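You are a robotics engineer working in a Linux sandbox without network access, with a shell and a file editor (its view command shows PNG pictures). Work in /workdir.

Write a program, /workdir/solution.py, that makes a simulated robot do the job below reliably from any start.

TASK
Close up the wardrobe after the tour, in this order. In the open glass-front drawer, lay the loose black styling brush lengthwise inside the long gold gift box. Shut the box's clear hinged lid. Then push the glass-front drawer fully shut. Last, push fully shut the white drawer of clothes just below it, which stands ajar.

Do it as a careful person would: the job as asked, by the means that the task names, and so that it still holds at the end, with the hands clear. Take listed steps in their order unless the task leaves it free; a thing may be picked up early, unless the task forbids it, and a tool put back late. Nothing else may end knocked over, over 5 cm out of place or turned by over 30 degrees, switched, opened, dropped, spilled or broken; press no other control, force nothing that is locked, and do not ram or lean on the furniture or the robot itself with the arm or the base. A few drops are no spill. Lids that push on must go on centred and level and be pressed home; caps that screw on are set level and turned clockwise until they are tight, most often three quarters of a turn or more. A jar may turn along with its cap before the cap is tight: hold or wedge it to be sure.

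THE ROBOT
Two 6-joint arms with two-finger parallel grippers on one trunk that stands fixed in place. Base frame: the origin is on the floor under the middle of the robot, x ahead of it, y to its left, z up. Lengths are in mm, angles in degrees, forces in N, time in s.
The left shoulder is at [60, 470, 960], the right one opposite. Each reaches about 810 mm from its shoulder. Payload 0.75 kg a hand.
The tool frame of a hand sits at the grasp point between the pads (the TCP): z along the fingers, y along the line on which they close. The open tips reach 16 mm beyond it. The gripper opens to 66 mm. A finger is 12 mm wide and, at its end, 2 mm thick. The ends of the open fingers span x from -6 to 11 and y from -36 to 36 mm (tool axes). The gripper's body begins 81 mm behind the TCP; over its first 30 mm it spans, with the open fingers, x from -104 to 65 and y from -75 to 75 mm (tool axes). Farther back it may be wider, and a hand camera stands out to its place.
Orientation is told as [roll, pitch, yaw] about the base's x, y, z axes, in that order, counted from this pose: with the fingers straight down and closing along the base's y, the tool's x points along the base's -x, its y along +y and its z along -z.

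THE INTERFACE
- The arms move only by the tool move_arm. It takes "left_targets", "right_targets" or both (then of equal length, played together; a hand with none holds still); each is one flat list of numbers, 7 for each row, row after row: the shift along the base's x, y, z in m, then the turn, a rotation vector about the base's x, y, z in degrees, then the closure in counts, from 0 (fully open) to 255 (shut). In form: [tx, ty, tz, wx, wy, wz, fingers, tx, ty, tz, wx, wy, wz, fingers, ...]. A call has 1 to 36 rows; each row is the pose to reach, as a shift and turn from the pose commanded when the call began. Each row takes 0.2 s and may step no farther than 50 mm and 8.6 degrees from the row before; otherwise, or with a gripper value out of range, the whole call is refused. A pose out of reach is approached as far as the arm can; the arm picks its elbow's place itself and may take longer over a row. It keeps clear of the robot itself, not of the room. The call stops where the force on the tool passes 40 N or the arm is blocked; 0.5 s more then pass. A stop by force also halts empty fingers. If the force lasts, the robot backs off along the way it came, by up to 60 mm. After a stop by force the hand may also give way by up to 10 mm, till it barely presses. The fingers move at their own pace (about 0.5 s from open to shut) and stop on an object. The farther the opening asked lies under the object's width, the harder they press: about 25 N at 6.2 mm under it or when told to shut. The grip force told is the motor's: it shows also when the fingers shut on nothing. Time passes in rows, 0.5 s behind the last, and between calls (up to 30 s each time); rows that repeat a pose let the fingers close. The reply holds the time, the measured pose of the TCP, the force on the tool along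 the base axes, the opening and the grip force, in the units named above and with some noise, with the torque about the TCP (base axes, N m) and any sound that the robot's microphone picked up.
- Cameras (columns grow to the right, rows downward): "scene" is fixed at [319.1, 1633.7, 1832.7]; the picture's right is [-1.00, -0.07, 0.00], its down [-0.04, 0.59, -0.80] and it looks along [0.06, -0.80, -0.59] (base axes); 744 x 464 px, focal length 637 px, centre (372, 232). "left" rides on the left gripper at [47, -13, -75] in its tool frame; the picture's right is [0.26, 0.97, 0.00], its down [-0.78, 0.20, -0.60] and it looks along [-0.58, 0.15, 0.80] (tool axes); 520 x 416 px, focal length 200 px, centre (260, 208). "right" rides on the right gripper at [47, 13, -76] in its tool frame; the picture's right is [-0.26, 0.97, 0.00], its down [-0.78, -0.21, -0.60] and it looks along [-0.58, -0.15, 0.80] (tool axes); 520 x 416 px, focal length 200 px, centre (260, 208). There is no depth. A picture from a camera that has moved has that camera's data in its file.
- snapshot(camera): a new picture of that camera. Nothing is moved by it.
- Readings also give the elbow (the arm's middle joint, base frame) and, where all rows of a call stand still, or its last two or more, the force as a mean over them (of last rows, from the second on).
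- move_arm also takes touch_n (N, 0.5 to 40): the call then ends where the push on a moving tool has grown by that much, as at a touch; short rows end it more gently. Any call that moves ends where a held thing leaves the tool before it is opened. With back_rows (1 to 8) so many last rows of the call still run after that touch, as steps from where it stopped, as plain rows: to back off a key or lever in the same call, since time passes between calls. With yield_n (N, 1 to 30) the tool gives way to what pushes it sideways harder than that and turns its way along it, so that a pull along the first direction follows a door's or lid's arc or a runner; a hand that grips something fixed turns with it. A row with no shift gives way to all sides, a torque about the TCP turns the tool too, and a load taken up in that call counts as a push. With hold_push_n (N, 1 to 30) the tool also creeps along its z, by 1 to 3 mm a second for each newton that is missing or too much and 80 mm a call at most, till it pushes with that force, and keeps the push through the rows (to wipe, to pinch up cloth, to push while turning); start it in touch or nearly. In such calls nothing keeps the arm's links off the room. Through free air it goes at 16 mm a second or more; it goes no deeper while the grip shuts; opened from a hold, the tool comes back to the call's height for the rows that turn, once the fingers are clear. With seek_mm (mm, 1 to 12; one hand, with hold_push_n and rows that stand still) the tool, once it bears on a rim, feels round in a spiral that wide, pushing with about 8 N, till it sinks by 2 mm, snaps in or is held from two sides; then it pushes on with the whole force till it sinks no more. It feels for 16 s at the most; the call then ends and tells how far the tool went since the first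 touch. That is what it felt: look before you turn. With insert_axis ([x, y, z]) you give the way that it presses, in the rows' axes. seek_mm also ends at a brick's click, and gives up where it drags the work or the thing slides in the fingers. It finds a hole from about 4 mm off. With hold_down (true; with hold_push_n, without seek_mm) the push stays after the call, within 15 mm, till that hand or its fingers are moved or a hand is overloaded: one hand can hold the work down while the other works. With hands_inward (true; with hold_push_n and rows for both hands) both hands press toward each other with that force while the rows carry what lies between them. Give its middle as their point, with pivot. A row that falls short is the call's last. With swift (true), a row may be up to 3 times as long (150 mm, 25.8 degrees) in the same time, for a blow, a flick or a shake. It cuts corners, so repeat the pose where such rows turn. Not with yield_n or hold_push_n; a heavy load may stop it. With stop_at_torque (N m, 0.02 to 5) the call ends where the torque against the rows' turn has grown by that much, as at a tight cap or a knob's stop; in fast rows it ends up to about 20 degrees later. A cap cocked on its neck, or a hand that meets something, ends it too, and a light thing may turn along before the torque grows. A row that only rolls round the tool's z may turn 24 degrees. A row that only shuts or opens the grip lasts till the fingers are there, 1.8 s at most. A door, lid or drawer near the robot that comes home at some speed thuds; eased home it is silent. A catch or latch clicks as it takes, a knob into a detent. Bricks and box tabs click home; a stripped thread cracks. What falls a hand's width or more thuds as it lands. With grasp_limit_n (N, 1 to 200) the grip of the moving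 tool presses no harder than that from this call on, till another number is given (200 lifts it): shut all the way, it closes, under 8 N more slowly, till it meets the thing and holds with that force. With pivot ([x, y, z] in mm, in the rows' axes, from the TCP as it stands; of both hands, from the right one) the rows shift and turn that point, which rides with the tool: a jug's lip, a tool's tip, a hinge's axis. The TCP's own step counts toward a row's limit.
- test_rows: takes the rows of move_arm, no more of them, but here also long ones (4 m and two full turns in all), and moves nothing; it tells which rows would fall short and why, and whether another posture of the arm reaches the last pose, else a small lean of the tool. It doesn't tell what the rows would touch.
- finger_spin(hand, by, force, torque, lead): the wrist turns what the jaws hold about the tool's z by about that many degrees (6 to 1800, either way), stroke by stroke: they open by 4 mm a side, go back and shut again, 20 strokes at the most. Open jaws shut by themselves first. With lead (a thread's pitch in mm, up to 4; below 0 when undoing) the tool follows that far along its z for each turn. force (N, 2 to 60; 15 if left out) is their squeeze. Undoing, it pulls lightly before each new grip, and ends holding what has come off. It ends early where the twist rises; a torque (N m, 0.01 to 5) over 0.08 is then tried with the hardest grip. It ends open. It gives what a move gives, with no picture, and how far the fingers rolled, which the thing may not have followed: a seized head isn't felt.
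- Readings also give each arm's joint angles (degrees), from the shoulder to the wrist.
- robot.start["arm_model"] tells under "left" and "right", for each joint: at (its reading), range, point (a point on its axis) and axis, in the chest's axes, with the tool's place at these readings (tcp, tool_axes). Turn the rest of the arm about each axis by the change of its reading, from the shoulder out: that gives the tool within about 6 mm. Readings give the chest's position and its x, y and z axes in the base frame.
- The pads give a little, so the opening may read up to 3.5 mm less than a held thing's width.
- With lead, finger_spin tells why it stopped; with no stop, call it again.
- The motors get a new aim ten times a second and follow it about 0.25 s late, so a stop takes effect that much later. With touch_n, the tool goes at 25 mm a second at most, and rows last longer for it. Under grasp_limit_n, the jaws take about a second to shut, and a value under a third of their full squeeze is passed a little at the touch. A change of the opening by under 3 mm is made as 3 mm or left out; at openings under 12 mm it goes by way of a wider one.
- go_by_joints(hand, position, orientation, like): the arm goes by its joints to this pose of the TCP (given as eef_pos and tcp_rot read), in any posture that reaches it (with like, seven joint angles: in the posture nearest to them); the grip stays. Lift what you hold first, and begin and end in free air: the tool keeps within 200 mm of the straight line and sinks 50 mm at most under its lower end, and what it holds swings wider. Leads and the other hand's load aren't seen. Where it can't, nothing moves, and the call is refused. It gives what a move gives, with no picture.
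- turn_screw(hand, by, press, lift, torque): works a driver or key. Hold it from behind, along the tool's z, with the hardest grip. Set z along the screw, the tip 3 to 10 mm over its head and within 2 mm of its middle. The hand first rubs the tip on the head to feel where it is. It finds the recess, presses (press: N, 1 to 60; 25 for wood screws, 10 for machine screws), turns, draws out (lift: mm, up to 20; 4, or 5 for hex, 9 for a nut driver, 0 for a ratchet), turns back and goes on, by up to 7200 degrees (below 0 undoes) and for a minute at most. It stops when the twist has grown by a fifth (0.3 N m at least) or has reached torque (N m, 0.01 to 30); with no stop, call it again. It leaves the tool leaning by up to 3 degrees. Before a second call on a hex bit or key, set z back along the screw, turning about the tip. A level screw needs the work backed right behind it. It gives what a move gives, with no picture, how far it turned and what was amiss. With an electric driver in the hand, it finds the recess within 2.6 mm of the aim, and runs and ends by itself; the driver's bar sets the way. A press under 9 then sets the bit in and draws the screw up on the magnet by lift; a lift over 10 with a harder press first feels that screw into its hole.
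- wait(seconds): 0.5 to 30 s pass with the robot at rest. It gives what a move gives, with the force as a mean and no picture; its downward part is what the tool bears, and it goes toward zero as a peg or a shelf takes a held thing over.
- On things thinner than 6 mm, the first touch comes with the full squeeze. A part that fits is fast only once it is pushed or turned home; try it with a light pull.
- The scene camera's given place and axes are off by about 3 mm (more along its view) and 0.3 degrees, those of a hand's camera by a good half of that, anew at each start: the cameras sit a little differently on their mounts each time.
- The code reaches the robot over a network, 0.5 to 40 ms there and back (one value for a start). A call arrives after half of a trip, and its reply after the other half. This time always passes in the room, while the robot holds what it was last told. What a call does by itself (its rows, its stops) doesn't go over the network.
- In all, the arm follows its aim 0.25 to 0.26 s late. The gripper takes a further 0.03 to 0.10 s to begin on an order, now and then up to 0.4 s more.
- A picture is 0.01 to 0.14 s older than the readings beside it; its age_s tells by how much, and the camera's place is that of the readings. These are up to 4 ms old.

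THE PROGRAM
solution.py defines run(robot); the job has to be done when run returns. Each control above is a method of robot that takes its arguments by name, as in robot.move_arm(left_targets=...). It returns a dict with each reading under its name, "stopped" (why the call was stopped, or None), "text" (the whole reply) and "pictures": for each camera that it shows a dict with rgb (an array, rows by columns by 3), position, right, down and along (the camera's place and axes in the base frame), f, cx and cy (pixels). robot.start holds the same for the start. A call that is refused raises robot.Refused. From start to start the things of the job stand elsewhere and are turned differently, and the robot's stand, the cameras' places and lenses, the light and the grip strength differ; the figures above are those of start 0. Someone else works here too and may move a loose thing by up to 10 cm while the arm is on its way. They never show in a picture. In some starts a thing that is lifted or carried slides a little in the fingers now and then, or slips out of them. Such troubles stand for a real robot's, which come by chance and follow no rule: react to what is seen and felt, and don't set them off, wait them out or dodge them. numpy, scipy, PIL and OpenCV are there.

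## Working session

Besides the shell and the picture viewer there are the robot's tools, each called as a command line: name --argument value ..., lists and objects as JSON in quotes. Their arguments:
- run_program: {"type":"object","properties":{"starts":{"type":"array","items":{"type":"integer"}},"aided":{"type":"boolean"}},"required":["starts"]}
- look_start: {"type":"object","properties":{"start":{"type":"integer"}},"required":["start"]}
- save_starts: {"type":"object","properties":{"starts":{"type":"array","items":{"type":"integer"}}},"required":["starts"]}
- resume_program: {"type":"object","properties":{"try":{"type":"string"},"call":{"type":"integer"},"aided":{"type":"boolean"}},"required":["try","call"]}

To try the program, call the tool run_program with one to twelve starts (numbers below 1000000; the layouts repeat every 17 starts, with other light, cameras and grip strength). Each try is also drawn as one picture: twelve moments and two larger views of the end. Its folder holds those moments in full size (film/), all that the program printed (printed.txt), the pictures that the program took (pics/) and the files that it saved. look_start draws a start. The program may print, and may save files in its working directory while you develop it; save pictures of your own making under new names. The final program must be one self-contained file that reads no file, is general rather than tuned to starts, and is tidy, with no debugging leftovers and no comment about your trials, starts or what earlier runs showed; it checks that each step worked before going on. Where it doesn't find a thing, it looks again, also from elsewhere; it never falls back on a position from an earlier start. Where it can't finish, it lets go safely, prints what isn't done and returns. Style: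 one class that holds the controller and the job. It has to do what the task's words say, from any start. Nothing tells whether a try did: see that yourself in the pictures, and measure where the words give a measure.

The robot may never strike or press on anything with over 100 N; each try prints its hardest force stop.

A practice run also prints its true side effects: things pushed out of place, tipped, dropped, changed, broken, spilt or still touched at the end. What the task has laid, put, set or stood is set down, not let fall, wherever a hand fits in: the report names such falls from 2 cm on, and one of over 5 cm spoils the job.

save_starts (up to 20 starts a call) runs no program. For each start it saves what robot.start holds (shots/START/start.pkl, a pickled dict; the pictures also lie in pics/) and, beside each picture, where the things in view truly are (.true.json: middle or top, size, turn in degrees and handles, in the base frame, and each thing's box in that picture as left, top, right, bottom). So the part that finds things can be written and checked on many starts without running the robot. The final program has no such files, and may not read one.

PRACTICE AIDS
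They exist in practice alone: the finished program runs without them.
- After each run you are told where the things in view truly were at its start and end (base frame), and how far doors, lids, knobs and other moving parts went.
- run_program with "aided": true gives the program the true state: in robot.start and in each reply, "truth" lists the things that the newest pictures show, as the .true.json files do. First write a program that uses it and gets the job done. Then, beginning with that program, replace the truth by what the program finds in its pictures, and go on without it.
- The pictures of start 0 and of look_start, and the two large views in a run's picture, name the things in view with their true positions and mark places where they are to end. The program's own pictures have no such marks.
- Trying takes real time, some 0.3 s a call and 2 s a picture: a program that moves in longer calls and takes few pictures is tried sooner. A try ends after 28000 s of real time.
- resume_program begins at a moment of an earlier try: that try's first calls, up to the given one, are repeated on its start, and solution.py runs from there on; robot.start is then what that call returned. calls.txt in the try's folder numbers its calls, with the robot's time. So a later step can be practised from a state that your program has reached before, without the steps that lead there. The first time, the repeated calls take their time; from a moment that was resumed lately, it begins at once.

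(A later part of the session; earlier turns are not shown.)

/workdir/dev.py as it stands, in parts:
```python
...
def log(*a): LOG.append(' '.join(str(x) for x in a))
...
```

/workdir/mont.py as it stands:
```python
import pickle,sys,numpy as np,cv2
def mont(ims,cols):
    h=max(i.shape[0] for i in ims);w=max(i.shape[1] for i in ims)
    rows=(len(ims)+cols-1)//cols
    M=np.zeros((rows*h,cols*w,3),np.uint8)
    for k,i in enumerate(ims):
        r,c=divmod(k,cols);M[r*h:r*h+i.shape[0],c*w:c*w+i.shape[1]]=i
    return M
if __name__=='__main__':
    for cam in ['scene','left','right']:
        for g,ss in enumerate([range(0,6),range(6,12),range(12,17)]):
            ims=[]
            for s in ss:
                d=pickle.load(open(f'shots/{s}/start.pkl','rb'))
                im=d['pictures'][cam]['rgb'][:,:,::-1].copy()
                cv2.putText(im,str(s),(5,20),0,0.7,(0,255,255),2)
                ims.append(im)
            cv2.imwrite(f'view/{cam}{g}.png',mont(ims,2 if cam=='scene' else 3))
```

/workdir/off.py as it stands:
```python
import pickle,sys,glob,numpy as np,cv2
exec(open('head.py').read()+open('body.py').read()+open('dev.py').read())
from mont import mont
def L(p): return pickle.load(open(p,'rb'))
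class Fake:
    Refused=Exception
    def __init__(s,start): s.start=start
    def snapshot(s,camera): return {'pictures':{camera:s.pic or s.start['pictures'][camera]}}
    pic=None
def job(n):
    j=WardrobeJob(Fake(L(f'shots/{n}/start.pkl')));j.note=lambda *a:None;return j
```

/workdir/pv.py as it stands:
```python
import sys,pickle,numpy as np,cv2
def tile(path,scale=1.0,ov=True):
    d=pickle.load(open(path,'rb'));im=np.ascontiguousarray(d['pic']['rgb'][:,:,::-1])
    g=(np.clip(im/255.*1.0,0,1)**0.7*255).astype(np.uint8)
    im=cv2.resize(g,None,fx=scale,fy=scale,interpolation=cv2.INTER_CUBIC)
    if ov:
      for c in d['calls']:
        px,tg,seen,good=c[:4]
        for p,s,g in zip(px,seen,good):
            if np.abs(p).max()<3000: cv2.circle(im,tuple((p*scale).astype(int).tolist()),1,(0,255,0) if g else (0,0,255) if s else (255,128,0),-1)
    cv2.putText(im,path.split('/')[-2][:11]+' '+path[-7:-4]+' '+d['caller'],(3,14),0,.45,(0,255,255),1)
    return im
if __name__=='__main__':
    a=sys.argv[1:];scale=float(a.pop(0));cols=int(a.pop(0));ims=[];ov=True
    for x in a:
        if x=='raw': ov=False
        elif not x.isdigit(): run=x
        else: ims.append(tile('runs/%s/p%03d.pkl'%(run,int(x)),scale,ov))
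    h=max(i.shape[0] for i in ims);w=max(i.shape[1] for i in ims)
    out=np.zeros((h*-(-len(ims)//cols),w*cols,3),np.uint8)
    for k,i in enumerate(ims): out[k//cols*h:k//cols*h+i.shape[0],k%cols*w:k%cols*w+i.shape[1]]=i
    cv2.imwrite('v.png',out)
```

run_program --starts '[0,1,2,3,9,14]' --aided true

```text
start 0: the program ran to its end; ended at 183 s after 188 calls; force stops 10, the hardest at 52 N; side effects: none; picture: runs/011_start0/film.png
truly, at the start (base frame, mm): styling brush middle [409.0, 519.0, 705.0], turned -105.0 degrees; gift box middle [347.0, 149.0, 717.0], turned -95.0 degrees; gift box lid middle [410.0, 142.0, 794.0], turned to 110.0 degrees (shut 0.0, open 130.0); glass-front drawer middle [596.0, 461.0, 709.0], slid to 360.0 (shut 0.0, open 420.0); sweater drawer middle [827.0, 440.0, 523.0], slid to 90.0 (shut 0.0, open 420.0); headphones middle [607.0, 114.0, 722.0], turned -95.0 degrees; mascara tube middle [361.0, 276.0, 694.0], turned -94.0 degrees
truly, at the end (base frame, mm): gift box middle [738.0, 113.0, 717.0], turned -95.0 degrees; gift box lid middle [737.0, 112.0, 749.0], turned to -0.0 degrees (shut 0.0, open 130.0); glass-front drawer middle [955.0, 428.0, 709.0], slid to -0.0 (shut 0.0, open 420.0); sweater drawer middle [916.0, 432.0, 523.0], slid to 0.0 (shut 0.0, open 420.0); rolled socks middle [753.0, 497.0, 905.0], turned -94.0 degrees; rolled belt middle [746.0, 316.0, 899.0], turned -95.0 degrees; rolled socks middle [763.0, 606.0, 905.0], turned -101.0 degrees; mascara tube middle [719.0, 243.0, 694.0], turned -94.0 degrees; rolled socks middle [773.0, 716.0, 905.0], turned -108.0 degrees; sock drawer middle [916.0, 432.0, 912.0], slid to 0.0 (shut 0.0, open 420.0); patterned scarf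 middle [802.0, 205.0, 612.0], its own corners (two of the hem, then the upper outer ends) [[700.0, 352.0, 628.0], [668.0, 80.0, 627.0], [917.0, 46.0, 610.0], [947.0, 306.0, 603.0]], the middle of its top edge [921.0, 165.0, 609.0], 33% lying open; shoe wax lid middle [670.0, -510.0, 867.0], turned -95.0 degrees; tin of shoe wax middle [670.0, -510.0, 860.0], turned -95.0 degrees
truly, parts that move: gift box lid turns from 0 (shut) to 130 (open) degrees: 110 at the start, -0 to 130 on the way, -0 at the end; glass-front drawer slides from 0 (shut) to 420 (open) mm: 360 at the start, -0 to 360 on the way, -0 at the end; sweater drawer slides from 0 (shut) to 420 (open) mm: 90 at the start, -0 to 90 on the way, 0 at the end; sock drawer slides from 0 (shut) to 420 (open) mm: 0 at the start, 0 to 0 on the way, 0 at the end; loungewear drawer slides from 0 (shut) to 420 (open) mm: 0 at the start, 0 to 0 on the way, 0 at the end
PLAN direct True end 1.0 tilt 25 lean 3 room 18
PLAN direct True end 1.0 tilt 25 lean -0 room 19
PLAN direct True end 1.0 tilt 25 lean -0 room 19

start 1: the program ran to its end; ended at 118 s after 115 calls; force stops 4, the hardest at 54 N; side effects: none; picture: runs/011_start1/film.png
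truly, at the start (base frame, mm): styling brush middle [316.0, 295.0, 705.0], turned -104.0 degrees; gift box middle [340.0, -89.0, 717.0], turned -85.0 degrees; gift box lid middle [403.0, -84.0, 794.0], turned to 110.0 degrees (shut 0.0, open 130.0); glass-front drawer middle [529.0, 263.0, 709.0], slid to 360.0 (shut 0.0, open 420.0); rolled socks middle [677.0, 327.0, 905.0], turned -84.0 degrees; mascara tube middle [331.0, 39.0, 694.0], turned -84.0 degrees; battery case middle [499.0, 125.0, 728.0], turned -84.0 degrees; rolled belt middle [703.0, 148.0, 899.0], turned -85.0 degrees; rolled socks middle [667.0, 437.0, 905.0], turned -91.0 degrees; microphone case middle [513.0, 473.0, 781.0], turned -81.0 degrees; headphones middle [602.0, -76.0, 722.0], turned -85.0 degrees
truly, at the end (base frame, mm): styling brush middle [733.0, -50.0, 725.0], turned -86.0 degrees; gift box middle [730.0, -50.0, 717.0], turned -82.0 degrees; gift box lid middle [729.0, -51.0, 749.0], turned to -0.0 degrees (shut 0.0, open 130.0); glass-front drawer middle [887.0, 296.0, 709.0], slid to 0.0 (shut 0.0, open 420.0); sweater drawer middle [849.0, 292.0, 523.0], slid to 0.0 (shut 0.0, open 420.0); rolled socks middle [657.0, 546.0, 905.0], turned -98.0 degrees; rolled socks middle [667.0, 437.0, 905.0], turned -91.0 degrees; rolled socks middle [677.0, 327.0, 905.0], turned -84.0 degrees; rolled belt middle [703.0, 148.0, 899.0], turned -85.0 degrees; sock drawer middle [849.0, 292.0, 912.0], slid to 0.0 (shut 0.0, open 420.0)
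truly, parts that move: gift box lid turns from 0 (shut) to 130 (open) degrees: 110 at the start, -0 to 130 on the way, -0 at the end; glass-front drawer slides from 0 (shut) to 420 (open) mm: 360 at the start, -0 to 360 on the way, 0 at the end; sock drawer slides from 0 (shut) to 420 (open) mm: 0 at the start, 0 to 0 on the way, 0 at the end; sweater drawer slides from 0 (shut) to 420 (open) mm: 90 at the start, -0 to 90 on the way, 0 at the end; loungewear drawer slides from 0 (shut) to 420 (open) mm: 0 at the start, 0 to 0 on the way, 0 at the end
PLAN direct True end 1.0 tilt 30 lean 3 room 16

start 2: the program ran to its end; ended at 183 s after 172 calls; force stops 8, the hardest at 76 N; side effects: gold box was pushed out of place; picture: runs/011_start2/film.png
truly, at the start (base frame, mm): styling brush middle [335.0, 258.0, 705.0], turned 132.0 degrees; gift box middle [356.0, -124.0, 717.0], turned -85.0 degrees; gift box lid middle [419.0, -119.0, 794.0], turned to 110.0 degrees (shut 0.0, open 130.0); glass-front drawer middle [544.0, 228.0, 709.0], slid to 360.0 (shut 0.0, open 420.0); mascara tube middle [346.0, 3.0, 694.0], turned -84.0 degrees; headphones middle [618.0, -112.0, 722.0], turned -85.0 degrees; battery case middle [514.0, 90.0, 728.0], turned -84.0 degrees
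truly, at the end (base frame, mm): gift box middle [764.0, -83.0, 717.0], turned -83.0 degrees; gift box lid middle [764.0, -84.0, 749.0], turned to -0.0 degrees (shut 0.0, open 130.0); glass-front drawer middle [903.0, 261.0, 709.0], slid to 0.0 (shut 0.0, open 420.0); sweater drawer middle [865.0, 257.0, 523.0], slid to 0.0 (shut 0.0, open 420.0); rolled socks middle [672.0, 511.0, 905.0], turned -98.0 degrees; rolled socks middle [682.0, 401.0, 905.0], turned -91.0 degrees; rolled socks middle [692.0, 292.0, 905.0], turned -84.0 degrees; rolled belt middle [718.0, 113.0, 899.0], turned -85.0 degrees
truly, parts that move: gift box lid turns from 0 (shut) to 130 (open) degrees: 110 at the start, -0 to 130 on the way, -0 at the end; glass-front drawer slides from 0 (shut) to 420 (open) mm: 360 at the start, -0 to 360 on the way, 0 at the end; sock drawer slides from 0 (shut) to 420 (open) mm: -0 at the start, -0 to -0 on the way, -0 at the end; sweater drawer slides from 0 (shut) to 420 (open) mm: 90 at the start, -0 to 90 on the way, 0 at the end
PLAN direct False end -1.0 tilt -5 lean 5 room 17
PLAN direct False end -1.0 tilt -5 lean 10 room 20
PLAN direct True end 1.0 tilt 35 lean -0 room 17

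start 3: the program ran to its end; ended at 265 s after 238 calls; force stops 4, the hardest at 58 N; side effects: none; picture: runs/011_start3/film.png
truly, at the start (base frame, mm): styling brush middle [359.0, 315.0, 705.0], turned 109.0 degrees; gift box middle [322.0, -130.0, 717.0], turned -88.0 degrees; gift box lid middle [385.0, -128.0, 794.0], turned to 110.0 degrees (shut 0.0, open 130.0); glass-front drawer middle [528.0, 212.0, 709.0], slid to 360.0 (shut 0.0, open 420.0); mascara tube middle [319.0, -2.0, 694.0], turned -87.0 degrees; battery case middle [491.0, 76.0, 728.0], turned -87.0 degrees; rolled socks middle [679.0, 269.0, 905.0], turned -87.0 degrees; rolled belt middle [696.0, 89.0, 899.0], turned -88.0 degrees; microphone case middle [522.0, 422.0, 781.0], turned -84.0 degrees; rolled socks middle [674.0, 378.0, 905.0], turned -94.0 degrees
truly, at the end (base frame, mm): styling brush middle [719.0, -114.0, 725.0], turned -89.0 degrees; gift box middle [712.0, -109.0, 717.0], turned -88.0 degrees; gift box lid middle [711.0, -110.0, 749.0], turned to -0.0 degrees (shut 0.0, open 130.0); glass-front drawer middle [887.0, 227.0, 709.0], slid to 0.0 (shut 0.0, open 420.0); sweater drawer middle [849.0, 226.0, 523.0], slid to 0.0 (shut 0.0, open 420.0); rolled socks middle [670.0, 488.0, 905.0], turned -101.0 degrees; rolled socks middle [674.0, 378.0, 905.0], turned -94.0 degrees; rolled socks middle [665.0, 598.0, 905.0], turned -108.0 degrees; rolled socks middle [679.0, 269.0, 905.0], turned -87.0 degrees; rolled belt middle [696.0, 89.0, 899.0], turned -88.0 degrees
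truly, parts that move: gift box lid turns from 0 (shut) to 130 (open) degrees: 110 at the start, -0 to 130 on the way, -0 at the end; glass-front drawer slides from 0 (shut) to 420 (open) mm: 360 at the start, -0 to 360 on the way, 0 at the end; sock drawer slides from 0 (shut) to 420 (open) mm: 0 at the start, 0 to 0 on the way, 0 at the end; sweater drawer slides from 0 (shut) to 420 (open) mm: 90 at the start, -0 to 90 on the way, 0 at the end
PLAN direct False end -1.0 tilt 25 lean -0 room 12
PLAN direct False end -1.0 tilt 25 lean -0 room 12
PLAN direct True end -1.0 tilt 35 lean 9 room 17
PLAN direct True end 1.0 tilt 30 lean -6 room 18
PLAN direct True end 1.0 tilt 30 lean 3 room 17

start 9: the program ran to its end; ended at 320 s after 291 calls; force stops 5, the hardest at 57 N; side effects: none; picture: runs/011_start9/film.png
truly, at the start (base frame, mm): styling brush middle [302.0, 313.0, 705.0], turned 112.0 degrees; gift box middle [330.0, -66.0, 717.0], turned -84.0 degrees; gift box lid middle [393.0, -61.0, 794.0], turned to 110.0 degrees (shut 0.0, open 130.0); glass-front drawer middle [512.0, 289.0, 709.0], slid to 360.0 (shut 0.0, open 420.0); rolled socks middle [659.0, 355.0, 905.0], turned -83.0 degrees; rolled socks middle [647.0, 464.0, 905.0], turned -90.0 degrees; microphone case middle [493.0, 498.0, 781.0], turned -80.0 degrees; mascara tube middle [319.0, 61.0, 694.0], turned -83.0 degrees; headphones middle [592.0, -50.0, 722.0], turned -84.0 degrees; rolled belt middle [688.0, 177.0, 899.0], turned -84.0 degrees; battery case middle [485.0, 150.0, 728.0], turned -83.0 degrees; ring light case middle [562.0, 510.0, 723.0], turned -84.0 degrees; memory card case middle [361.0, 554.0, 708.0], turned -84.0 degrees
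truly, at the end (base frame, mm): styling brush middle [719.0, -20.0, 725.0], turned -84.0 degrees; gift box middle [714.0, -22.0, 717.0], turned -81.0 degrees; gift box lid middle [713.0, -23.0, 749.0], turned to -0.0 degrees (shut 0.0, open 130.0); glass-front drawer middle [870.0, 327.0, 709.0], slid to -0.0 (shut 0.0, open 420.0); sweater drawer middle [832.0, 323.0, 523.0], slid to 0.0 (shut 0.0, open 420.0); rolled socks middle [647.0, 464.0, 905.0], turned -90.0 degrees; rolled socks middle [659.0, 355.0, 905.0], turned -83.0 degrees; rolled belt middle [688.0, 177.0, 899.0], turned -84.0 degrees; sock drawer middle [832.0, 323.0, 912.0], slid to 0.0 (shut 0.0, open 420.0)
truly, parts that move: gift box lid turns from 0 (shut) to 130 (open) degrees: 110 at the start, -0 to 130 on the way, -0 at the end; glass-front drawer slides from 0 (shut) to 420 (open) mm: 360 at the start, -0 to 360 on the way, -0 at the end; sock drawer slides from 0 (shut) to 420 (open) mm: 0 at the start, 0 to 0 on the way, 0 at the end; sweater drawer slides from 0 (shut) to 420 (open) mm: 90 at the start, -0 to 90 on the way, 0 at the end; loungewear drawer slides from 0 (shut) to 420 (open) mm: 0 at the start, 0 to 0 on the way, 0 at the end
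PLAN direct True end 1.0 tilt 30 lean -0 room 14
PLAN direct True end -1.0 tilt 25 lean 3 room 20
PLAN direct True end -1.0 tilt 30 lean 9 room 17
PLAN direct True end 1.0 tilt 20 lean -0 room 22
PLAN direct True end 1.0 tilt 25 lean 3 room 17
PLAN direct True end 1.0 tilt 25 lean 9 room 19

start 14: the program ran to its end; ended at 196 s after 187 calls; force stops 14, the hardest at 48 N; side effects: none; picture: runs/011_start14/film.png
truly, at the start (base frame, mm): styling brush middle [337.0, 179.0, 705.0], turned -102.0 degrees; gift box middle [288.0, -149.0, 717.0], turned -89.0 degrees; gift box lid middle [351.0, -150.0, 794.0], turned to 110.0 degrees (shut 0.0, open 130.0); glass-front drawer middle [504.0, 187.0, 709.0], slid to 360.0 (shut 0.0, open 420.0); battery case middle [463.0, 51.0, 728.0], turned -88.0 degrees; microphone case middle [505.0, 397.0, 781.0], turned -85.0 degrees; mascara tube middle [289.0, -21.0, 694.0], turned -88.0 degrees; camera middle [628.0, 88.0, 730.0], turned -79.0 degrees; rolled socks middle [767.0, 239.0, 905.0], turned -60.0 degrees; ring light case middle [575.0, 402.0, 723.0], turned -89.0 degrees; memory card case middle [379.0, 465.0, 708.0], turned -89.0 degrees; rolled belt middle [798.0, 59.0, 899.0], turned -79.0 degrees; rolled socks middle [766.0, 349.0, 905.0], turned -67.0 degrees; headphones middle [550.0, -158.0, 722.0], turned -89.0 degrees; sock drawer middle [826.0, 190.0, 912.0], slid to 0.0 (shut 0.0, open 420.0)
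truly, at the end (base frame, mm): styling brush middle [686.0, -142.0, 725.0], turned -94.0 degrees; gift box middle [684.0, -143.0, 717.0], turned -89.0 degrees; gift box lid middle [683.0, -144.0, 749.0], turned to -0.0 degrees (shut 0.0, open 130.0); glass-front drawer middle [864.0, 190.0, 709.0], slid to -0.0 (shut 0.0, open 420.0); sweater drawer middle [826.0, 190.0, 523.0], slid to 0.0 (shut 0.0, open 420.0); rolled socks middle [766.0, 349.0, 905.0], turned -67.0 degrees; rolled socks middle [767.0, 239.0, 905.0], turned -60.0 degrees
truly, parts that move: gift box lid turns from 0 (shut) to 130 (open) degrees: 110 at the start, -0 to 130 on the way, -0 at the end; glass-front drawer slides from 0 (shut) to 420 (open) mm: 360 at the start, -0 to 360 on the way, -0 at the end; sock drawer slides from 0 (shut) to 420 (open) mm: 0 at the start, 0 to 0 on the way, 0 at the end; sweater drawer slides from 0 (shut) to 420 (open) mm: 90 at the start, -0 to 90 on the way, 0 at the end
PLAN direct False end 1.0 tilt -5 lean -10 room 19
PLAN direct False end 1.0 tilt -0 lean -10 room 20
PLAN direct True end 1.0 tilt 30 lean 3 room 17
```

```bash
cd /workdir && cat > lg.sh <<'EOF'
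for r in "$@"; do echo == $r; sed 's/, / /g; s/\.0\b//g; s/left hand out of reach approached as far as the arm can/OOR/; s/passed its limit at/LIM/' runs/$r/log.txt | cut -c1-175; done
EOF
sh lg.sh 011_start2
```

```text
== 011_start2
  2 r box z915 sc 0.42 gl 0.038 sh 0.92 [71.8 -314.9 0.1] true [62.8 -333.3 -0.2] off [5.2 0.3 -16.3 0 -0.3 1]
  3 r box z873 sc 0.52 gl 0.000 sh 0.84 [60.6 -334.5 0.8] true [62.8 -333.3 -0.2] off [6.9 2.2 -9.9 -0.8 0.2 1.1]
  4 r box z785 sc 0.31 gl 0.000 sh 0.89 [47.9 -328.4 1.8] true [62.8 -333.3 -0.2] off [11.3 -1.8 -6 0.8 1.8 1]
  > after push 17.9 [139.9 -326.3 755.6] F [-13.9 -11.9 4.8] w 66 q [48 -5 49] box [120.2 -331.6 -0.2] t0 lid 130 brush [76.8 49 126.8 705] t0
  5 r box z918 sc 0.51 gl 0.033 sh 0.96 [127.6 -328.3 0.1] true [120.2 -331.6 -0.2] off [5.5 2.4 -13.4 -0.4 -0.5 0]
  6 l brush z886 sc 0.71 gl 0.061 sh 0.79 [77.9 43.7 127.5] true [76.8 49 126.8] off [0.6 -2.9 -0 1.1 0.3 2.1]
PLAN direct False end -1 tilt -5 lean 5 room 17
  7 l brush z851 sc 0.75 gl 0.050 sh 0.89 [76.4 42.7 129] true [76.8 49 126.8] off [5.1 -0.2 -3 0.1 2.2 0.3]
  8 l brush z763 sc 0.75 gl 0.000 sh 0.82 [76.6 43.3 129.1] true [76.8 49 126.8] off [6.3 2 -3.2 -0.2 2.4 0.3]
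  9 l brush z717 sc 0.63 gl 0.000 sh 0.47 False true [76.8 49 126.8] off [6.3 2 -3.2 -0.2 2.4 0.3]
 10 l brush z890 sc 0.71 gl 0.063 sh 0.84 [77 45.3 127.6] true [76.8 49 126.8] off [-0.1 -3.2 -0.1 1 -0 1.5]
PLAN direct False end -1 tilt -5 lean 10 room 20
 11 l brush z853 sc 0.77 gl 0.051 sh 0.87 [76.7 43.1 128.7] true [76.8 49 126.8] off [4.5 -0.2 -2.8 0.5 2.2 0.6]
 12 l brush z763 sc 0.71 gl 0.000 sh 0.74 [76.5 43.9 128.7] true [76.8 49 126.8] off [7.9 1.6 -4.8 0.2 3 0.6]
 13 l brush z715 sc 0.62 gl 0.000 sh 0.61 [76.5 44.6 128.7] true [76.8 49 126.8] off [8.9 1.8 -3 0.4 2.7 0.4]
  > before grip 53.4 [89.5 31.9 717.9] F [11.8 -7.6 -9.7] w 66 q [37 12 43] box [120.2 -331.6 -0.2] t0 lid 130 brush [76.8 49 126.8 705] t0
 14 held sh 0.52 w 51.4 [-1.1 -0.4 3.8 -1.4 0.4 -0.5]
  > lifted 56.1 [93.3 30 786] F [-3.4 0.6 -10.8] w 51.4 q [28 10 54] box [120.2 -331.6 -0.2] t0 lid 130 brush [80.7 47.6 126.8 773] t0
 15 held sh 0.51 w 51.4 [0.1 -0.5 0.4 -0.5 0.2 0.1]
 16 held sh 0.57 w 51.4 [-0.4 0.4 -0.1 -0.3 -0.2 0.2]
  > aside 60.3 [93.9 65.4 718.6] F [-11.2 6.1 8.6] w 51.4 q [38 1 48] box [120.2 -331.6 -0.2] t0 lid 130 brush [96.3 86.4 88.8 705] t1
 17 l brush z892 sc 0.87 gl 0.064 sh 0.93 [96.1 80.2 89.8] true [96.3 86.4 88.8] off [0.4 -3.1 0.4 1.1 0.2 1.3]
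PLAN direct True end 1 tilt 35 lean -0 room 17
 18 l brush z849 sc 0.85 gl 0.029 sh 0.93 [95 87.6 91.1] true [96.3 86.4 88.8] off [0.7 2 -3.1 -0.6 -0.6 -0.1]
 19 l brush z761 sc 0.86 gl 0.000 sh 0.87 [95.4 87.5 91.4] true [96.3 86.4 88.8] off [-0.3 1.2 -2.7 -0.6 -0.9 0.1]
 20 l brush z715 sc 0.67 gl 0.000 sh 0.83 [95.4 88.4 91.4] true [96.3 86.4 88.8] off [-1.9 1 -2.7 -0.6 -0.6 0.1]
  > before grip 81.1 [96.8 64 715] F [10.1 -11.2 -10.1] w 66 q [48 -23 68] box [120.2 -331.6 -0.2] t0 lid 130 brush [96.3 86.4 88.8 705] t0
 21 held sh 0.76 w 52.3 [0.5 -1.8 -2.3 1.5 -0.1 -1]
  > lifted 83.9 [96.6 63.2 782.7] F [9.4 -8.2 -10.3] w 52.3 q [38 -21 75] box [120.2 -331.6 -0.2] t0 lid 130 brush [99.3 86.1 87.8 773] t0
 22 held sh 0.79 w 52.3 [-0.7 0.3 2.4 -2.5 0.4 0.3]
 23 held sh 0.63 w 52.3 [-0.3 -0.1 1 0.9 0.5 -0.4]
 24 held sh 0.67 w 51.9 [-2.1 0.6 -1 4.6 0.1 0.8]
 24 l box z793 sc 0.37 gl 0.000 sh 0.94 [118.5 -328.9 1.6] true [120.2 -331.6 -0.2] off [0.4 -0.8 0.3 0.3 0.2 0.4]
 25 held sh 0.70 w 51.9 [0.6 0.1 -0.1 0 0.2 0.1]
 25 l box z775 sc 0.34 gl 0.000 sh 0.91 [118.6 -328.4 1.5] true [120.2 -331.6 -0.2] off [2.4 -0.4 0.2 0.2 0.5 0.3]
 26 held sh 0.69 w 51.9 [3.1 -0.5 0.5 -1.9 -0.2 0.3]
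 26 l box z742 sc 0.36 gl 0.000 sh 0.83 [118.2 -328 1.9] true [116.3 -330.2 0.8] off [2.6 -2.2 1.9 0.6 0.6 0.9]
  > lay 103.6 [118.2 -303.9 745.8] F [-3.8 3.9 -9.6] w 51.9 q [60 30 31] box [113.4 -328.9 1.8] t0 lid 130 brush [115.2 -331.1 -90.2 740] t8
  > released 105 [118.9 -304.9 749.2] F [0.6 -2.6 -9] w 59.9 q [60 30 31] box [113.4 -328.9 1.8] t0 lid 130 brush [117.2 -331.3 -92.2 725] t0
 27 l box z791 sc 0.63 gl 0.000 sh 0.84 [117.8 -327.5 2.4] true [113.4 -328.9 1.8] off [3.1 -5.1 2.3 1.3 0.3 2]
 28 l box z862 sc 0.98 gl 0.056 sh 0.94 [117.6 -327.6 2.3] true [113.4 -328.9 1.8] off [3.5 -5.9 1.4 1.5 0.3 1.9]
  > laid 107.5 [126.8 -308.6 862.6] F [-2 2 -9.3] w 65.9 q [50 22 43] box [113.4 -328.9 1.8] t0 lid 130 brush [117.2 -331.3 -92.2 725] t0
 29 r box z904 sc 0.32 gl 0.019 sh 1.00 [129.9 -320.6 1.9] true [113.4 -328.9 1.8] off [1.4 5.2 -15.4 -1 -1.8 -0.9]
  !! 118 right [536.3 -92 874.2] [-0.5 -2.3 2.4] row 9 (right hand):  LIM 44 N (the  []
  !! 119.3 right [555.5 -90.3 855.4] [-3 -5.7 0.3] row 4 (right hand):  LIM 59 N (the  []
  !! 120.5 right [560.6 -88 851.5] [-10.8 -8.6 0.5] row 3 (right hand):  LIM 76 N (the  []
  !! 122.8 right [546 -86.9 884] [13.4 6.8 3.1] row 3 (right hand):  LIM 43 N (the  []
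 30 r box z895 sc 0.39 gl 0.000 sh 0.55 [121.4 -337.6 1] true [113.4 -328.9 1.8] off [-0.1 -0.1 0.8 -0.1 0.1 -0]
  > arc 134.5 [98.6 -342 776.8] F [4 2.4 5.2] w 0 q [45 8 68] box [113.4 -328.9 1.8] t0 lid 2.6 brush [117.2 -331.3 -92.2 725] t0
  !! 136.5 right [393.9 -129.9 761] [1.7 -0.4 12]  ['heard: click']
  > pressed 8 136.5 [95.9 -342.3 760.2] F [1.7 -0.4 12] w 0 q [46 8 66] box [113.4 -328.9 1.8] t0 lid 0.2 brush [117.2 -331.3 -92.2 725] t0
 31 r box z901 sc 0.28 gl 0.021 sh 0.39 False true [113.4 -328.9 1.8] off [0 0 0 0 0 0]
 32 r box z942 sc 0.40 gl 0.043 sh 0.65 [108.2 -346 2.8] true [113.4 -328.9 1.8] off [9.5 -5.6 6.5 0.9 2.9 -0.7]
  > push 149.1 [1 23.9 829.8] F [-24.9 13.5 10.4] w 0 q [8 -12 39] glass 347 low None
  > push 152.7 [205.1 21.1 829.3] F [-29.3 8.9 12.3] w 0 q [28 -7 47] glass 141.4 low None
  > push 161.5 [200.4 285.5 808.2] F [-12.4 -4.7 -11.1] w 0 q [29 0 -65] glass 141.4 low 90
  > push 164.1 [303.4 285.7 801.7] F [-28.8 -4.7 11.9] w 0 q [34 0 -46] glass 38.5 low 90
  !! 166.3 left [578 518.3 796.9] [-11.3 -0.8 5.5] row 9 (left hand):  LIM 60 N (the r ['heard: thud']
  > push 166.3 [341.3 285.4 796.9] F [-11.3 -0.8 5.5] w 0 q [37 0 -40] glass -0 low 90
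  !! 167.4 left [578.1 518.4 793.5] [0.7 0 -1.1] row 3 (left hand):  LIM 42 N (the r []
  > push 167.4 [341.5 285.5 793.5] F [0.7 0 -1.1] w 0 q [37 0 -39] glass -0 low 90
  > push 173.9 [265 288.9 609.8] F [-11.8 -2.1 -6.3] w 0 q [65 0 -54] glass 0 low 75.8
  > push 175.5 [312.5 288.8 612.2] F [-13.6 0 10.7] w 0 q [65 0 -46] glass 0 low 28.3
  !! 177.8 left [577.4 520.6 598.6] [6.5 0.6 -5.7] row 9 (left hand):  LIM 43 N (the r ['heard: thud']
  > push 177.8 [341 287.7 598.6] F [6.5 0.6 -5.7] w 0 q [68 0 -38] glass 0 low -0
  !! 179.1 left [577.4 520.4 591.3] [6.1 0.5 -6.5] row 5 (left hand):  LIM 40 N (the r []
  > push 179.1 [340.9 287.5 591.3] F [6.1 0.5 -6.5] w 0 q [68 0 -35] glass 0 low -0
```

```bash
cd /workdir && sh lg.sh 011_start9 | head -90
```

```text
== 011_start9
  2 r box z906 sc 0.58 gl 0.059 sh 0.93 [68.4 -348.1 0.5] true [62 -333 -0.3] off [1.5 -0.1 -9.1 0.4 -0.6 0.9]
  3 r box z871 sc 0.61 gl 0.001 sh 0.89 [68.1 -333.9 0.5] true [62 -333 -0.3] off [-0.9 1 -4.6 -0.2 -1.4 1]
  4 r box z787 sc 0.34 gl 0.000 sh 0.78 [67.4 -333.4 0.6] true [62 -333 -0.3] off [-3.8 -1.1 -1.7 0.2 -2 1]
  > after push 14.7 [135.7 -332.5 757.9] F [-14.1 -15.8 4.2] w 66 q [49 -3 55] box [90.2 -333.1 0.7] t0 lid 130 brush [75.6 46.8 105.7 705] t0
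  5 r box z902 sc 0.58 gl 0.056 sh 0.91 [96.7 -335.2 1.1] true [91.2 -333.2 0.7] off [1.3 1 -8.6 0.4 -0.5 0.7]
  6 l brush z891 sc 0.83 gl 0.060 sh 0.92 [76.4 38.5 106.2] true [75.6 46.8 105.7] off [1.8 0.6 -3.6 0.4 0 -0.9]
PLAN direct True end 1 tilt 30 lean -0 room 14
  7 l brush z851 sc 0.88 gl 0.022 sh 0.95 [74.8 49.2 106.3] true [75.6 46.8 105.7] off [2.9 -1 -4.3 -0.3 -0.1 -0.4]
  8 l brush z762 sc 0.62 gl 0.000 sh 0.79 [109.9 117.4 106.2] true [105.2 124 105.7] off [2.2 4.2 -4.2 -2.4 -0.3 -1.7]
  9 l brush z895 sc 0.82 gl 0.062 sh 0.92 [108.4 118.8 106.1] true [106.6 127.9 105.7] off [1.9 0.9 -4.5 0.3 -0.2 -0.8]
PLAN direct True end -1 tilt 25 lean 3 room 20
 10 l brush z852 sc 0.84 gl 0.036 sh 0.88 [108.3 119.7 106.3] true [106.6 127.9 105.7] off [2.3 1.5 -5.7 0.5 0.2 -0.8]
 11 l brush z760 sc 0.83 gl 0.000 sh 0.83 [108.8 120 106.4] true [106.6 127.9 105.7] off [2.9 3.7 -4.7 0.1 0.5 -0.7]
 12 l brush z720 sc 0.74 gl 0.000 sh 0.53 [109 120.3 105.7] true [106.6 127.9 105.7] off [6.5 5.7 -6.6 -0.4 1.3 -1.9]
  > before grip 50.6 [112.7 105.7 716] F [-7.2 2 7.8] w 66 q [31 89 22] box [91.2 -333.2 0.7] t0 lid 130 brush [106.6 127.9 105.7 705] t0
 13 held sh 0.52 w 50.8 [-1 1.9 2.2 -2.8 0.2 0.6]
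  > lifted 53.3 [111.1 106 785.3] F [8.6 -0.1 -11.3] w 50.7 q [14 58 27] box [91.2 -333.2 0.7] t0 lid 130 brush [103.5 127.2 106.7 775] t0
 14 held sh 0.75 w 50.7 [1.4 0.6 2.6 -0.4 0.7 1.7]
 15 held sh 0.73 w 50.7 [-0.9 -0 0.2 -0.4 0.3 0.1]
 16 held sh 0.61 w 50.7 [-0.4 0.4 -0.3 -0.4 -0.6 0]
 16 l box z791 sc 0.16 gl 0.000 sh 0.41 False true [91.2 -333.2 0.7] off [0 0 0 0 0 0]
  > lay failed 58.4 [99.5 -350.4 791.8] F [1.5 -4.7 3.6] w 50.7 q [53 11 45] box [91.2 -333.2 0.7] t0 lid 130 brush [92.8 -336.4 90.7 790] t6
 17 held sh 0.74 w 50.8 [0.5 -0.3 1.3 2.9 0.8 -0.4]
  > aside 65.1 [94.3 8.1 713.4] F [-7.1 4.6 7.2] w 50.8 q [32 67 27] box [91.2 -333.2 0.7] t0 lid 130 brush [87.3 25.4 89.7 711] t4
 18 r box z897 sc 0.58 gl 0.053 sh 0.93 [96 -335.4 1.3] true [91.2 -333.2 0.7] off [2 -0.2 -8.4 0.6 -0.3 0.7]
 19 l brush z890 sc 0.82 gl 0.059 sh 0.94 [87.3 17.9 90.6] true [86.3 25.5 89.7] off [2.3 0.4 -4.2 0.6 0.1 -0.9]
PLAN direct True end -1 tilt 30 lean 9 room 17
 20 l brush z852 sc 0.81 gl 0.051 sh 0.93 [88 16.8 91] true [86.3 25.5 89.7] off [3.3 0.5 -3.5 0.7 0.6 -1]
 21 l brush z762 sc 0.86 gl 0.000 sh 0.84 [88.5 17.5 91] true [86.3 25.5 89.7] off [5.4 2.5 -2.5 0.3 0.9 -0.9]
 22 l brush z713 sc 0.74 gl 0.000 sh 0.64 [88.4 17.5 91] true [86.3 25.5 89.7] off [3.8 3.3 -1.1 -0.1 0.6 -1.3]
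  > before grip 89.8 [89.6 4 715.1] F [8.5 -2.2 -12.9] w 65.8 q [34 78 31] box [91.2 -333.2 0.7] t0 lid 130 brush [86.3 25.5 89.7 705] t0
 23 held sh 0.75 w 52.7 [0.8 2 1 -2.8 0.6 0.3]
  > lifted 92.5 [87.7 4.1 782.1] F [9.8 -2.8 -12.4] w 52.7 q [20 60 35] box [91.2 -333.2 0.7] t0 lid 130 brush [83.3 25.8 89.7 772] t1
 24 held sh 0.78 w 52.7 [0.6 -0.1 0.5 0.2 0.2 0.1]
 25 held sh 0.70 w 52.7 [-0.9 -0.3 0.2 -0.9 0 0.1]
 26 held sh 0.59 w 52.7 [1.4 0.4 -0.5 0.4 -0 0]
 26 l box z799 sc 0.26 gl 0.000 sh 0.90 [98 -333.3 0.1] true [91.2 -333.2 0.7] off [3.5 -2.8 -3.7 1 0.6 0.6]
 27 held sh 0.51 w 52.7 [-0.7 0.1 -1.6 -0.4 1 -0.2]
 27 l box z773 sc 0.30 gl 0.000 sh 0.78 [98.2 -333 0] true [91.2 -333.2 0.7] off [3.2 -2.8 -3.1 1.3 0.4 0.7]
 28 held sh 0.58 w 52.7 [-0.7 -0.8 0.4 -0.4 0.1 -0.7]
 28 l box z744 sc 0.26 gl 0.000 sh 0.83 [87.9 -345.9 0.6] true [90.2 -333.1 0.7] off [1.7 5.2 -3 -1.9 -0.2 -1.1]
  > lay failed 101.1 [90.8 -346.9 744.6] F [-11.4 18.4 3.8] w 52.7 q [56 19 34] box [90.2 -333.1 0.7] t0 lid 130 brush [89.3 -332 90.7 736] t11
 29 held sh 0.73 w 52.7 [1.5 1 0.7 1.3 -0.7 1.1]
  > aside 113.9 [114.3 33.7 718.8] F [-7.8 6.1 6.1] w 52.7 q [39 -33 49] box [88.2 -332.8 0.7] t0 lid 130 brush [106.8 10.2 -90.3 709] t4
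 30 r box z899 sc 0.66 gl 0.049 sh 0.91 [94 -334 1.3] true [88.2 -332.8 0.7] off [2 -0.7 -8.2 0.5 -0.5 0.8]
 31 r box z875 sc 0.59 gl 0.000 sh 0.96 [93.5 -334 1.2] true [88.2 -332.8 0.7] off [-0.5 0.4 -3.7 0 -1.3 0.8]
 32 r box z787 sc 0.35 gl 0.000 sh 0.81 [92.9 -333.9 1.3] true [88.2 -332.8 0.7] off [-2.9 -0.1 -1.7 0.1 -1.7 0.9]
  > after push 136.6 [135.4 -333.2 752.4] F [-14 -16.1 4.6] w 66 q [50 -3 55] box [93.2 -332.4 0.7] t0 lid 130 brush [107.8 10.1 -90.3 705] t0
 33 r box z914 sc 0.58 gl 0.057 sh 0.91 [100 -336.8 1.3] true [94.2 -332.5 0.7] off [1.1 1.7 -8.6 0.2 -0.4 0.7]
 34 l brush z891 sc 0.74 gl 0.060 sh 0.95 [108.6 8.1 -89.7] true [107.8 10.1 -90.3] off [1.3 -1.1 -5.1 0.3 -0.5 -0.4]
PLAN direct True end 1 tilt 20 lean -0 room 22
 35 l brush z850 sc 0.80 gl 0.029 sh 0.92 [105.9 14.3 -90.5] true [107.8 10.1 -90.3] off [-0.8 0.5 -5.1 -0.4 -1.1 0.4]
 36 l brush z766 sc 0.72 gl 0.000 sh 0.86 [106.4 14 -90.5] true [107.8 10.1 -90.3] off [0 3 -8.1 -0.9 -0.9 0.5]
 37 l brush z717 sc 0.59 gl 0.000 sh 0.77 [106.7 13.3 -90.5] true [107.8 10.1 -90.3] off [-0.9 4.7 -8.2 -1.3 -0.6 0.6]
  > before grip 152.9 [105.4 37.6 717.2] F [-7.7 1.5 8.2] w 65.7 q [31 79 19] box [94.2 -332.5 0.7] t0 lid 130 brush [107.8 10.1 -90.3 705] t0
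 38 held sh 0.82 w 50.7 [0.6 -3 0.5 -0 0.5 -0.1]
  > lifted 156.1 [103.4 40 783.9] F [6.5 -1.6 -12.1] w 50.7 q [16 49 25] box [94.2 -332.5 0.7] t0 lid 130 brush [102 12.7 -89.3 772] t0
 39 held sh 0.88 w 50.7 [-1.8 -0.2 2.4 -0.7 1 -0.1]
 40 held sh 0.79 w 50.7 [1.6 -0.1 -0.1 -0 0.6 -0.4]
 41 held sh 0.72 w 50.7 [-0.8 0.2 -1.7 0.5 0.4 0.2]
 41 l box z798 sc 0.20 gl 0.000 sh 0.66 [95.6 -327.4 0.5] true [94.2 -332.5 0.7] off [2.5 0 -4.5 -0.1 0.3 -0.1]
 42 held sh 0.81 w 50.7 [0.1 0.1 -0.4 0.4 0.3 -0.1]
 42 l box z775 sc 0.25 gl 0.000 sh 0.66 [96.4 -309.4 0.5] true [94.2 -332.5 0.7] off [1.6 0 -4.6 -0.1 -0 -0]
  > lay failed 161.8 [97.9 -302.9 775] F [1.3 -3.9 3.4] w 50.7 q [47 12 36] box [94.2 -332.5 0.7] t0 lid 130 brush [92.4 -331.3 -89.3 767] t4
 43 held sh 0.85 w 50.7 [0.4 -0.3 1.2 -0.9 -0.1 0]
  > aside 168.6 [105 42.7 719.5] F [-6.5 4.2 7.6] w 50.7 q [30 82 21] box [94.2 -332.5 0.7] t0 lid 130 brush [97.6 18.2 -90.3 710] t2
 44 r box z894 sc 0.61 gl 0.057 sh 0.91 [98.4 -326.8 0.8] true [94.2 -332.5 0.7] off [1.7 4.7 -4.8 -1.3 -0.5 0.8]
 45 l brush z887 sc 0.74 gl 0.056 sh 0.66 [98.2 10.7 -84.9] true [97.6 18.2 -90.3] off [0.6 1.3 -1.3 -0.2 -0 -1.1]
PLAN direct True end 1 tilt 25 lean 3 room 17
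 46 l brush z852 sc 0.80 gl 0.052 sh 0.95 [96 20.8 -89.9] true [97.6 18.2 -90.3] off [-0.3 1.3 -5.2 -0.3 -1.1 0]
 47 l brush z764 sc 0.73 gl 0.000 sh 0.86 [96.5 20.6 -89.9] true [97.6 18.2 -90.3] off [0.4 4.2 -7.2 -1 -1 0.1]
 48 l brush z715 sc 0.60 gl 0.000 sh 0.76 [96.7 20 -89.8] true [97.6 18.2 -90.3] off [-0.4 5.7 -7.4 -1.4 -0.8 0.1]
  > before grip 193.9 [96.8 44.1 716.1] F [-2.5 2.7 -8.5] w 65.7 q [32 84 24] box [94.2 -332.5 0.7] t0 lid 130 brush [97.6 18.2 -90.3 705] t0
 49 held sh 0.83 w 50.5 [-0.3 -3.2 0.5 -0.5 0.2 -0.3]
  > lifted 196.6 [94.5 44.5 784.9] F [8.8 -4.7 -11.9] w 50.5 q [17 58 29] box [94.2 -332.5 0.7] t0 lid 130 brush [93.6 18.7 -90.3 773] t0
 50 held sh 0.91 w 50.5 [-1.7 -0 2.1 -0.2 0.5 -0.1]
 51 held sh 0.80 w 50.5 [1.2 0.5 -0.3 0.2 0.6 -0.2]
 52 held sh 0.69 w 50.5 [-0.5 -0.1 -0.6 0.5 0.2 -0.1]
 52 l box z798 sc 0.20 gl 0.000 sh 0.73 [96.9 -346.8 0.5] true [94.2 -332.5 0.7] off [2.7 -0.1 -4.5 -0.1 0.2 -0.2]
 53 held sh 0.75 w 50.5 [0.9 -0.4 -1.2 0.2 -0 0]
 53 l box z772 sc 0.33 gl 0.000 sh 0.84 [96.2 -327.3 0.7] true [94.2 -332.5 0.7] off [1.8 0.6 -4.6 -0.3 -0.2 -0.3]
  > lay failed 202.3 [98.6 -321.5 772.4] F [-11.1 17.4 3] w 50.5 q [49 16 32] box [94.2 -332.5 0.7] t0 lid 130 brush [93.4 -349.5 -89.3 765] t7
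 54 held sh 0.87 w 50.5 [-0.9 0.2 1.4 -0.4 0 -0]
  > aside 210.4 [93.5 44.5 718.6] F [5.8 0.6 1.7] w 50.5 q [31 83 26] box [94.2 -332.5 0.7] t0 lid 130 brush [84.9 21.6 -90.3 709] t2
 55 r box z896 sc 0.53 gl 0.056 sh 0.93 [99.6 -334.1 1.3] true [94.2 -332.5 0.7] off [1.3 0.9 -7.9 0.3 -0.5 0.7]
 56 l brush z891 sc 0.80 gl 0.062 sh 0.90 [86 17.5 -89.3] true [84.8 20.6 -90.3] off [2 -1.8 -5.5 0.3 -0.3 -0.6]
PLAN direct True end 1 tilt 25 lean 9 room 19
 57 l brush z849 sc 0.74 gl 0.050 sh 0.94 [83.4 23.3 -90.5] true [84.8 20.6 -90.3] off [-1.2 1.3 -4 -0.4 -1.3 0]
 58 l brush z763 sc 0.73 gl 0.000 sh 0.90 [83.9 23.3 -90.5] true [84.8 20.6 -90.3] off [-0.4 4.1 -4.6 -1 -1.1 0.1]
```

```bash
cd /workdir && python pv.py 1.0 3 011_start2 2 3 4 29 30 9 011_start9 16 28 42
```

```text
(no output)
```

View /workdir/v.png

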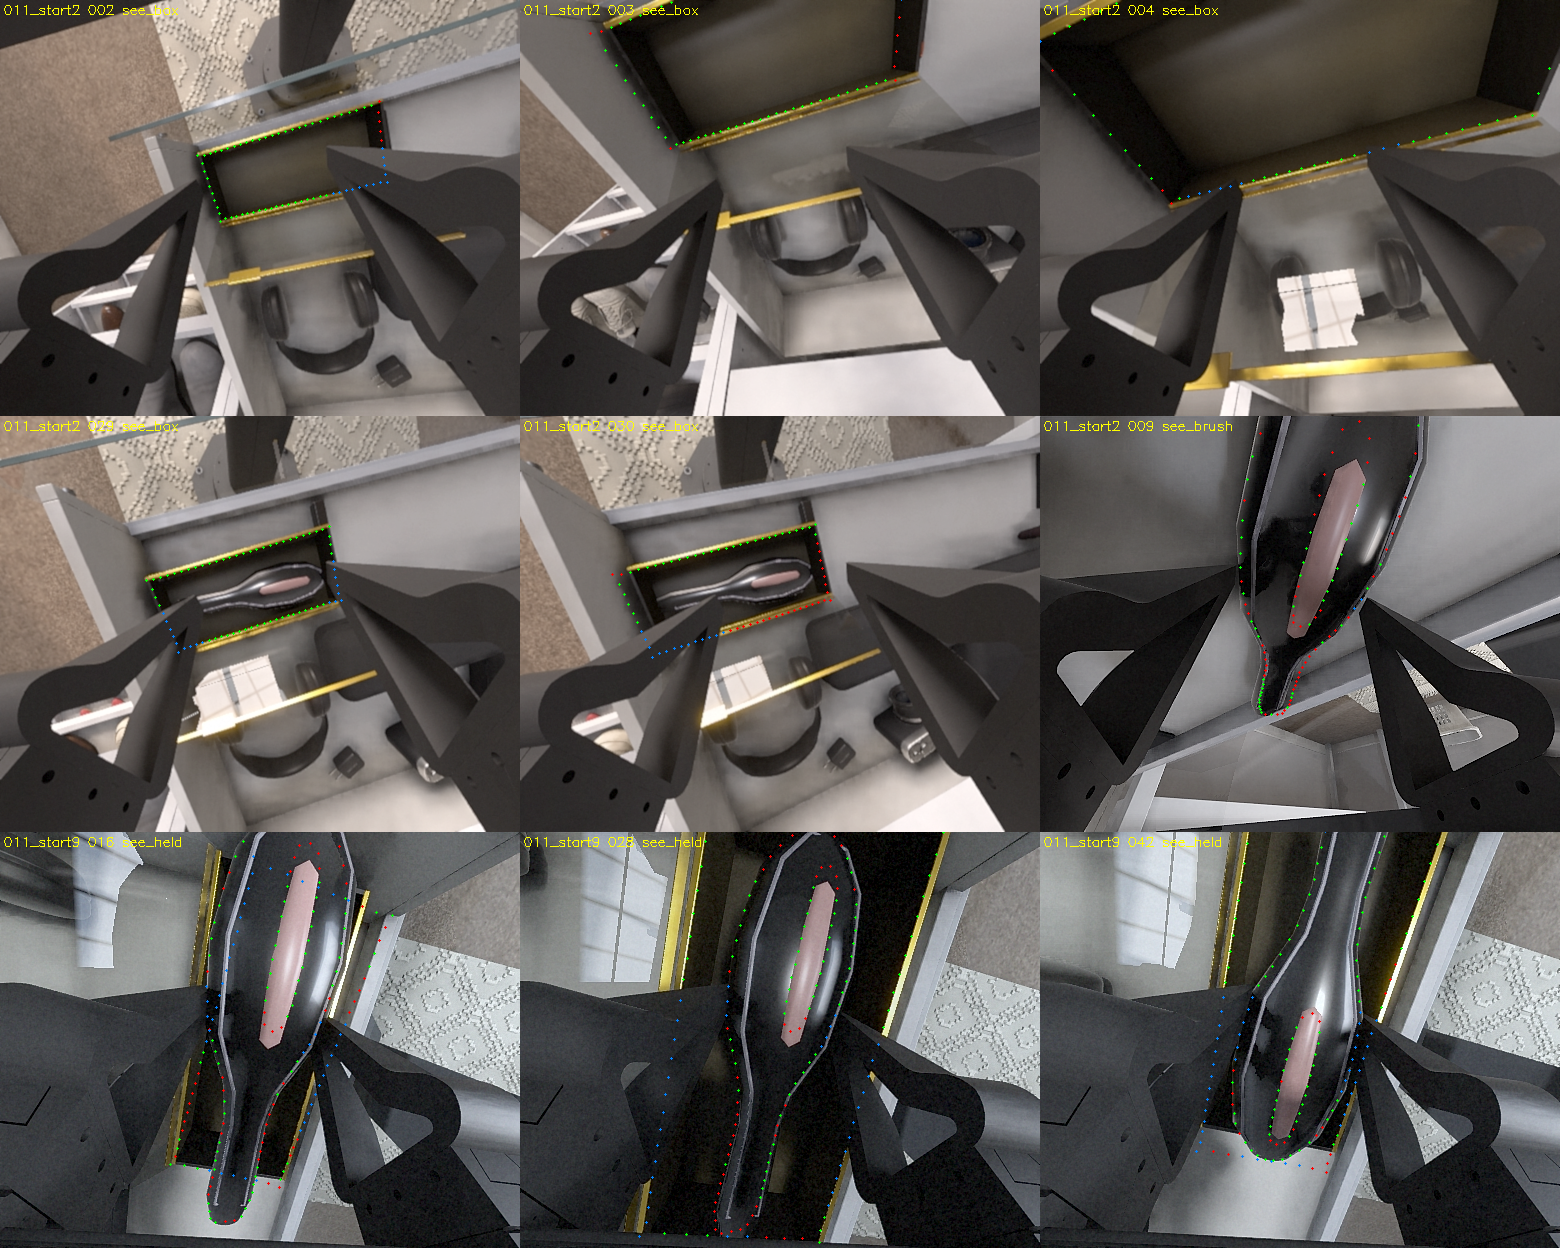

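```bash
cd /workdir && python - <<'EOF'
from off import *
from pv import tile
a=tile('runs/011_start9/p003.pkl',3,False)[:620];b=tile('runs/011_start2/p028.pkl',3,False)[250:950,400:1560]
c=tile('runs/011_start1/p003.pkl',3,False)[:620]
out=np.zeros((1320,1560,3),np.uint8);out[:620]=a;out[620:,:b.shape[1]]=b
cv2.imwrite('v.png',out)
EOF
```

```text
(no output)
```

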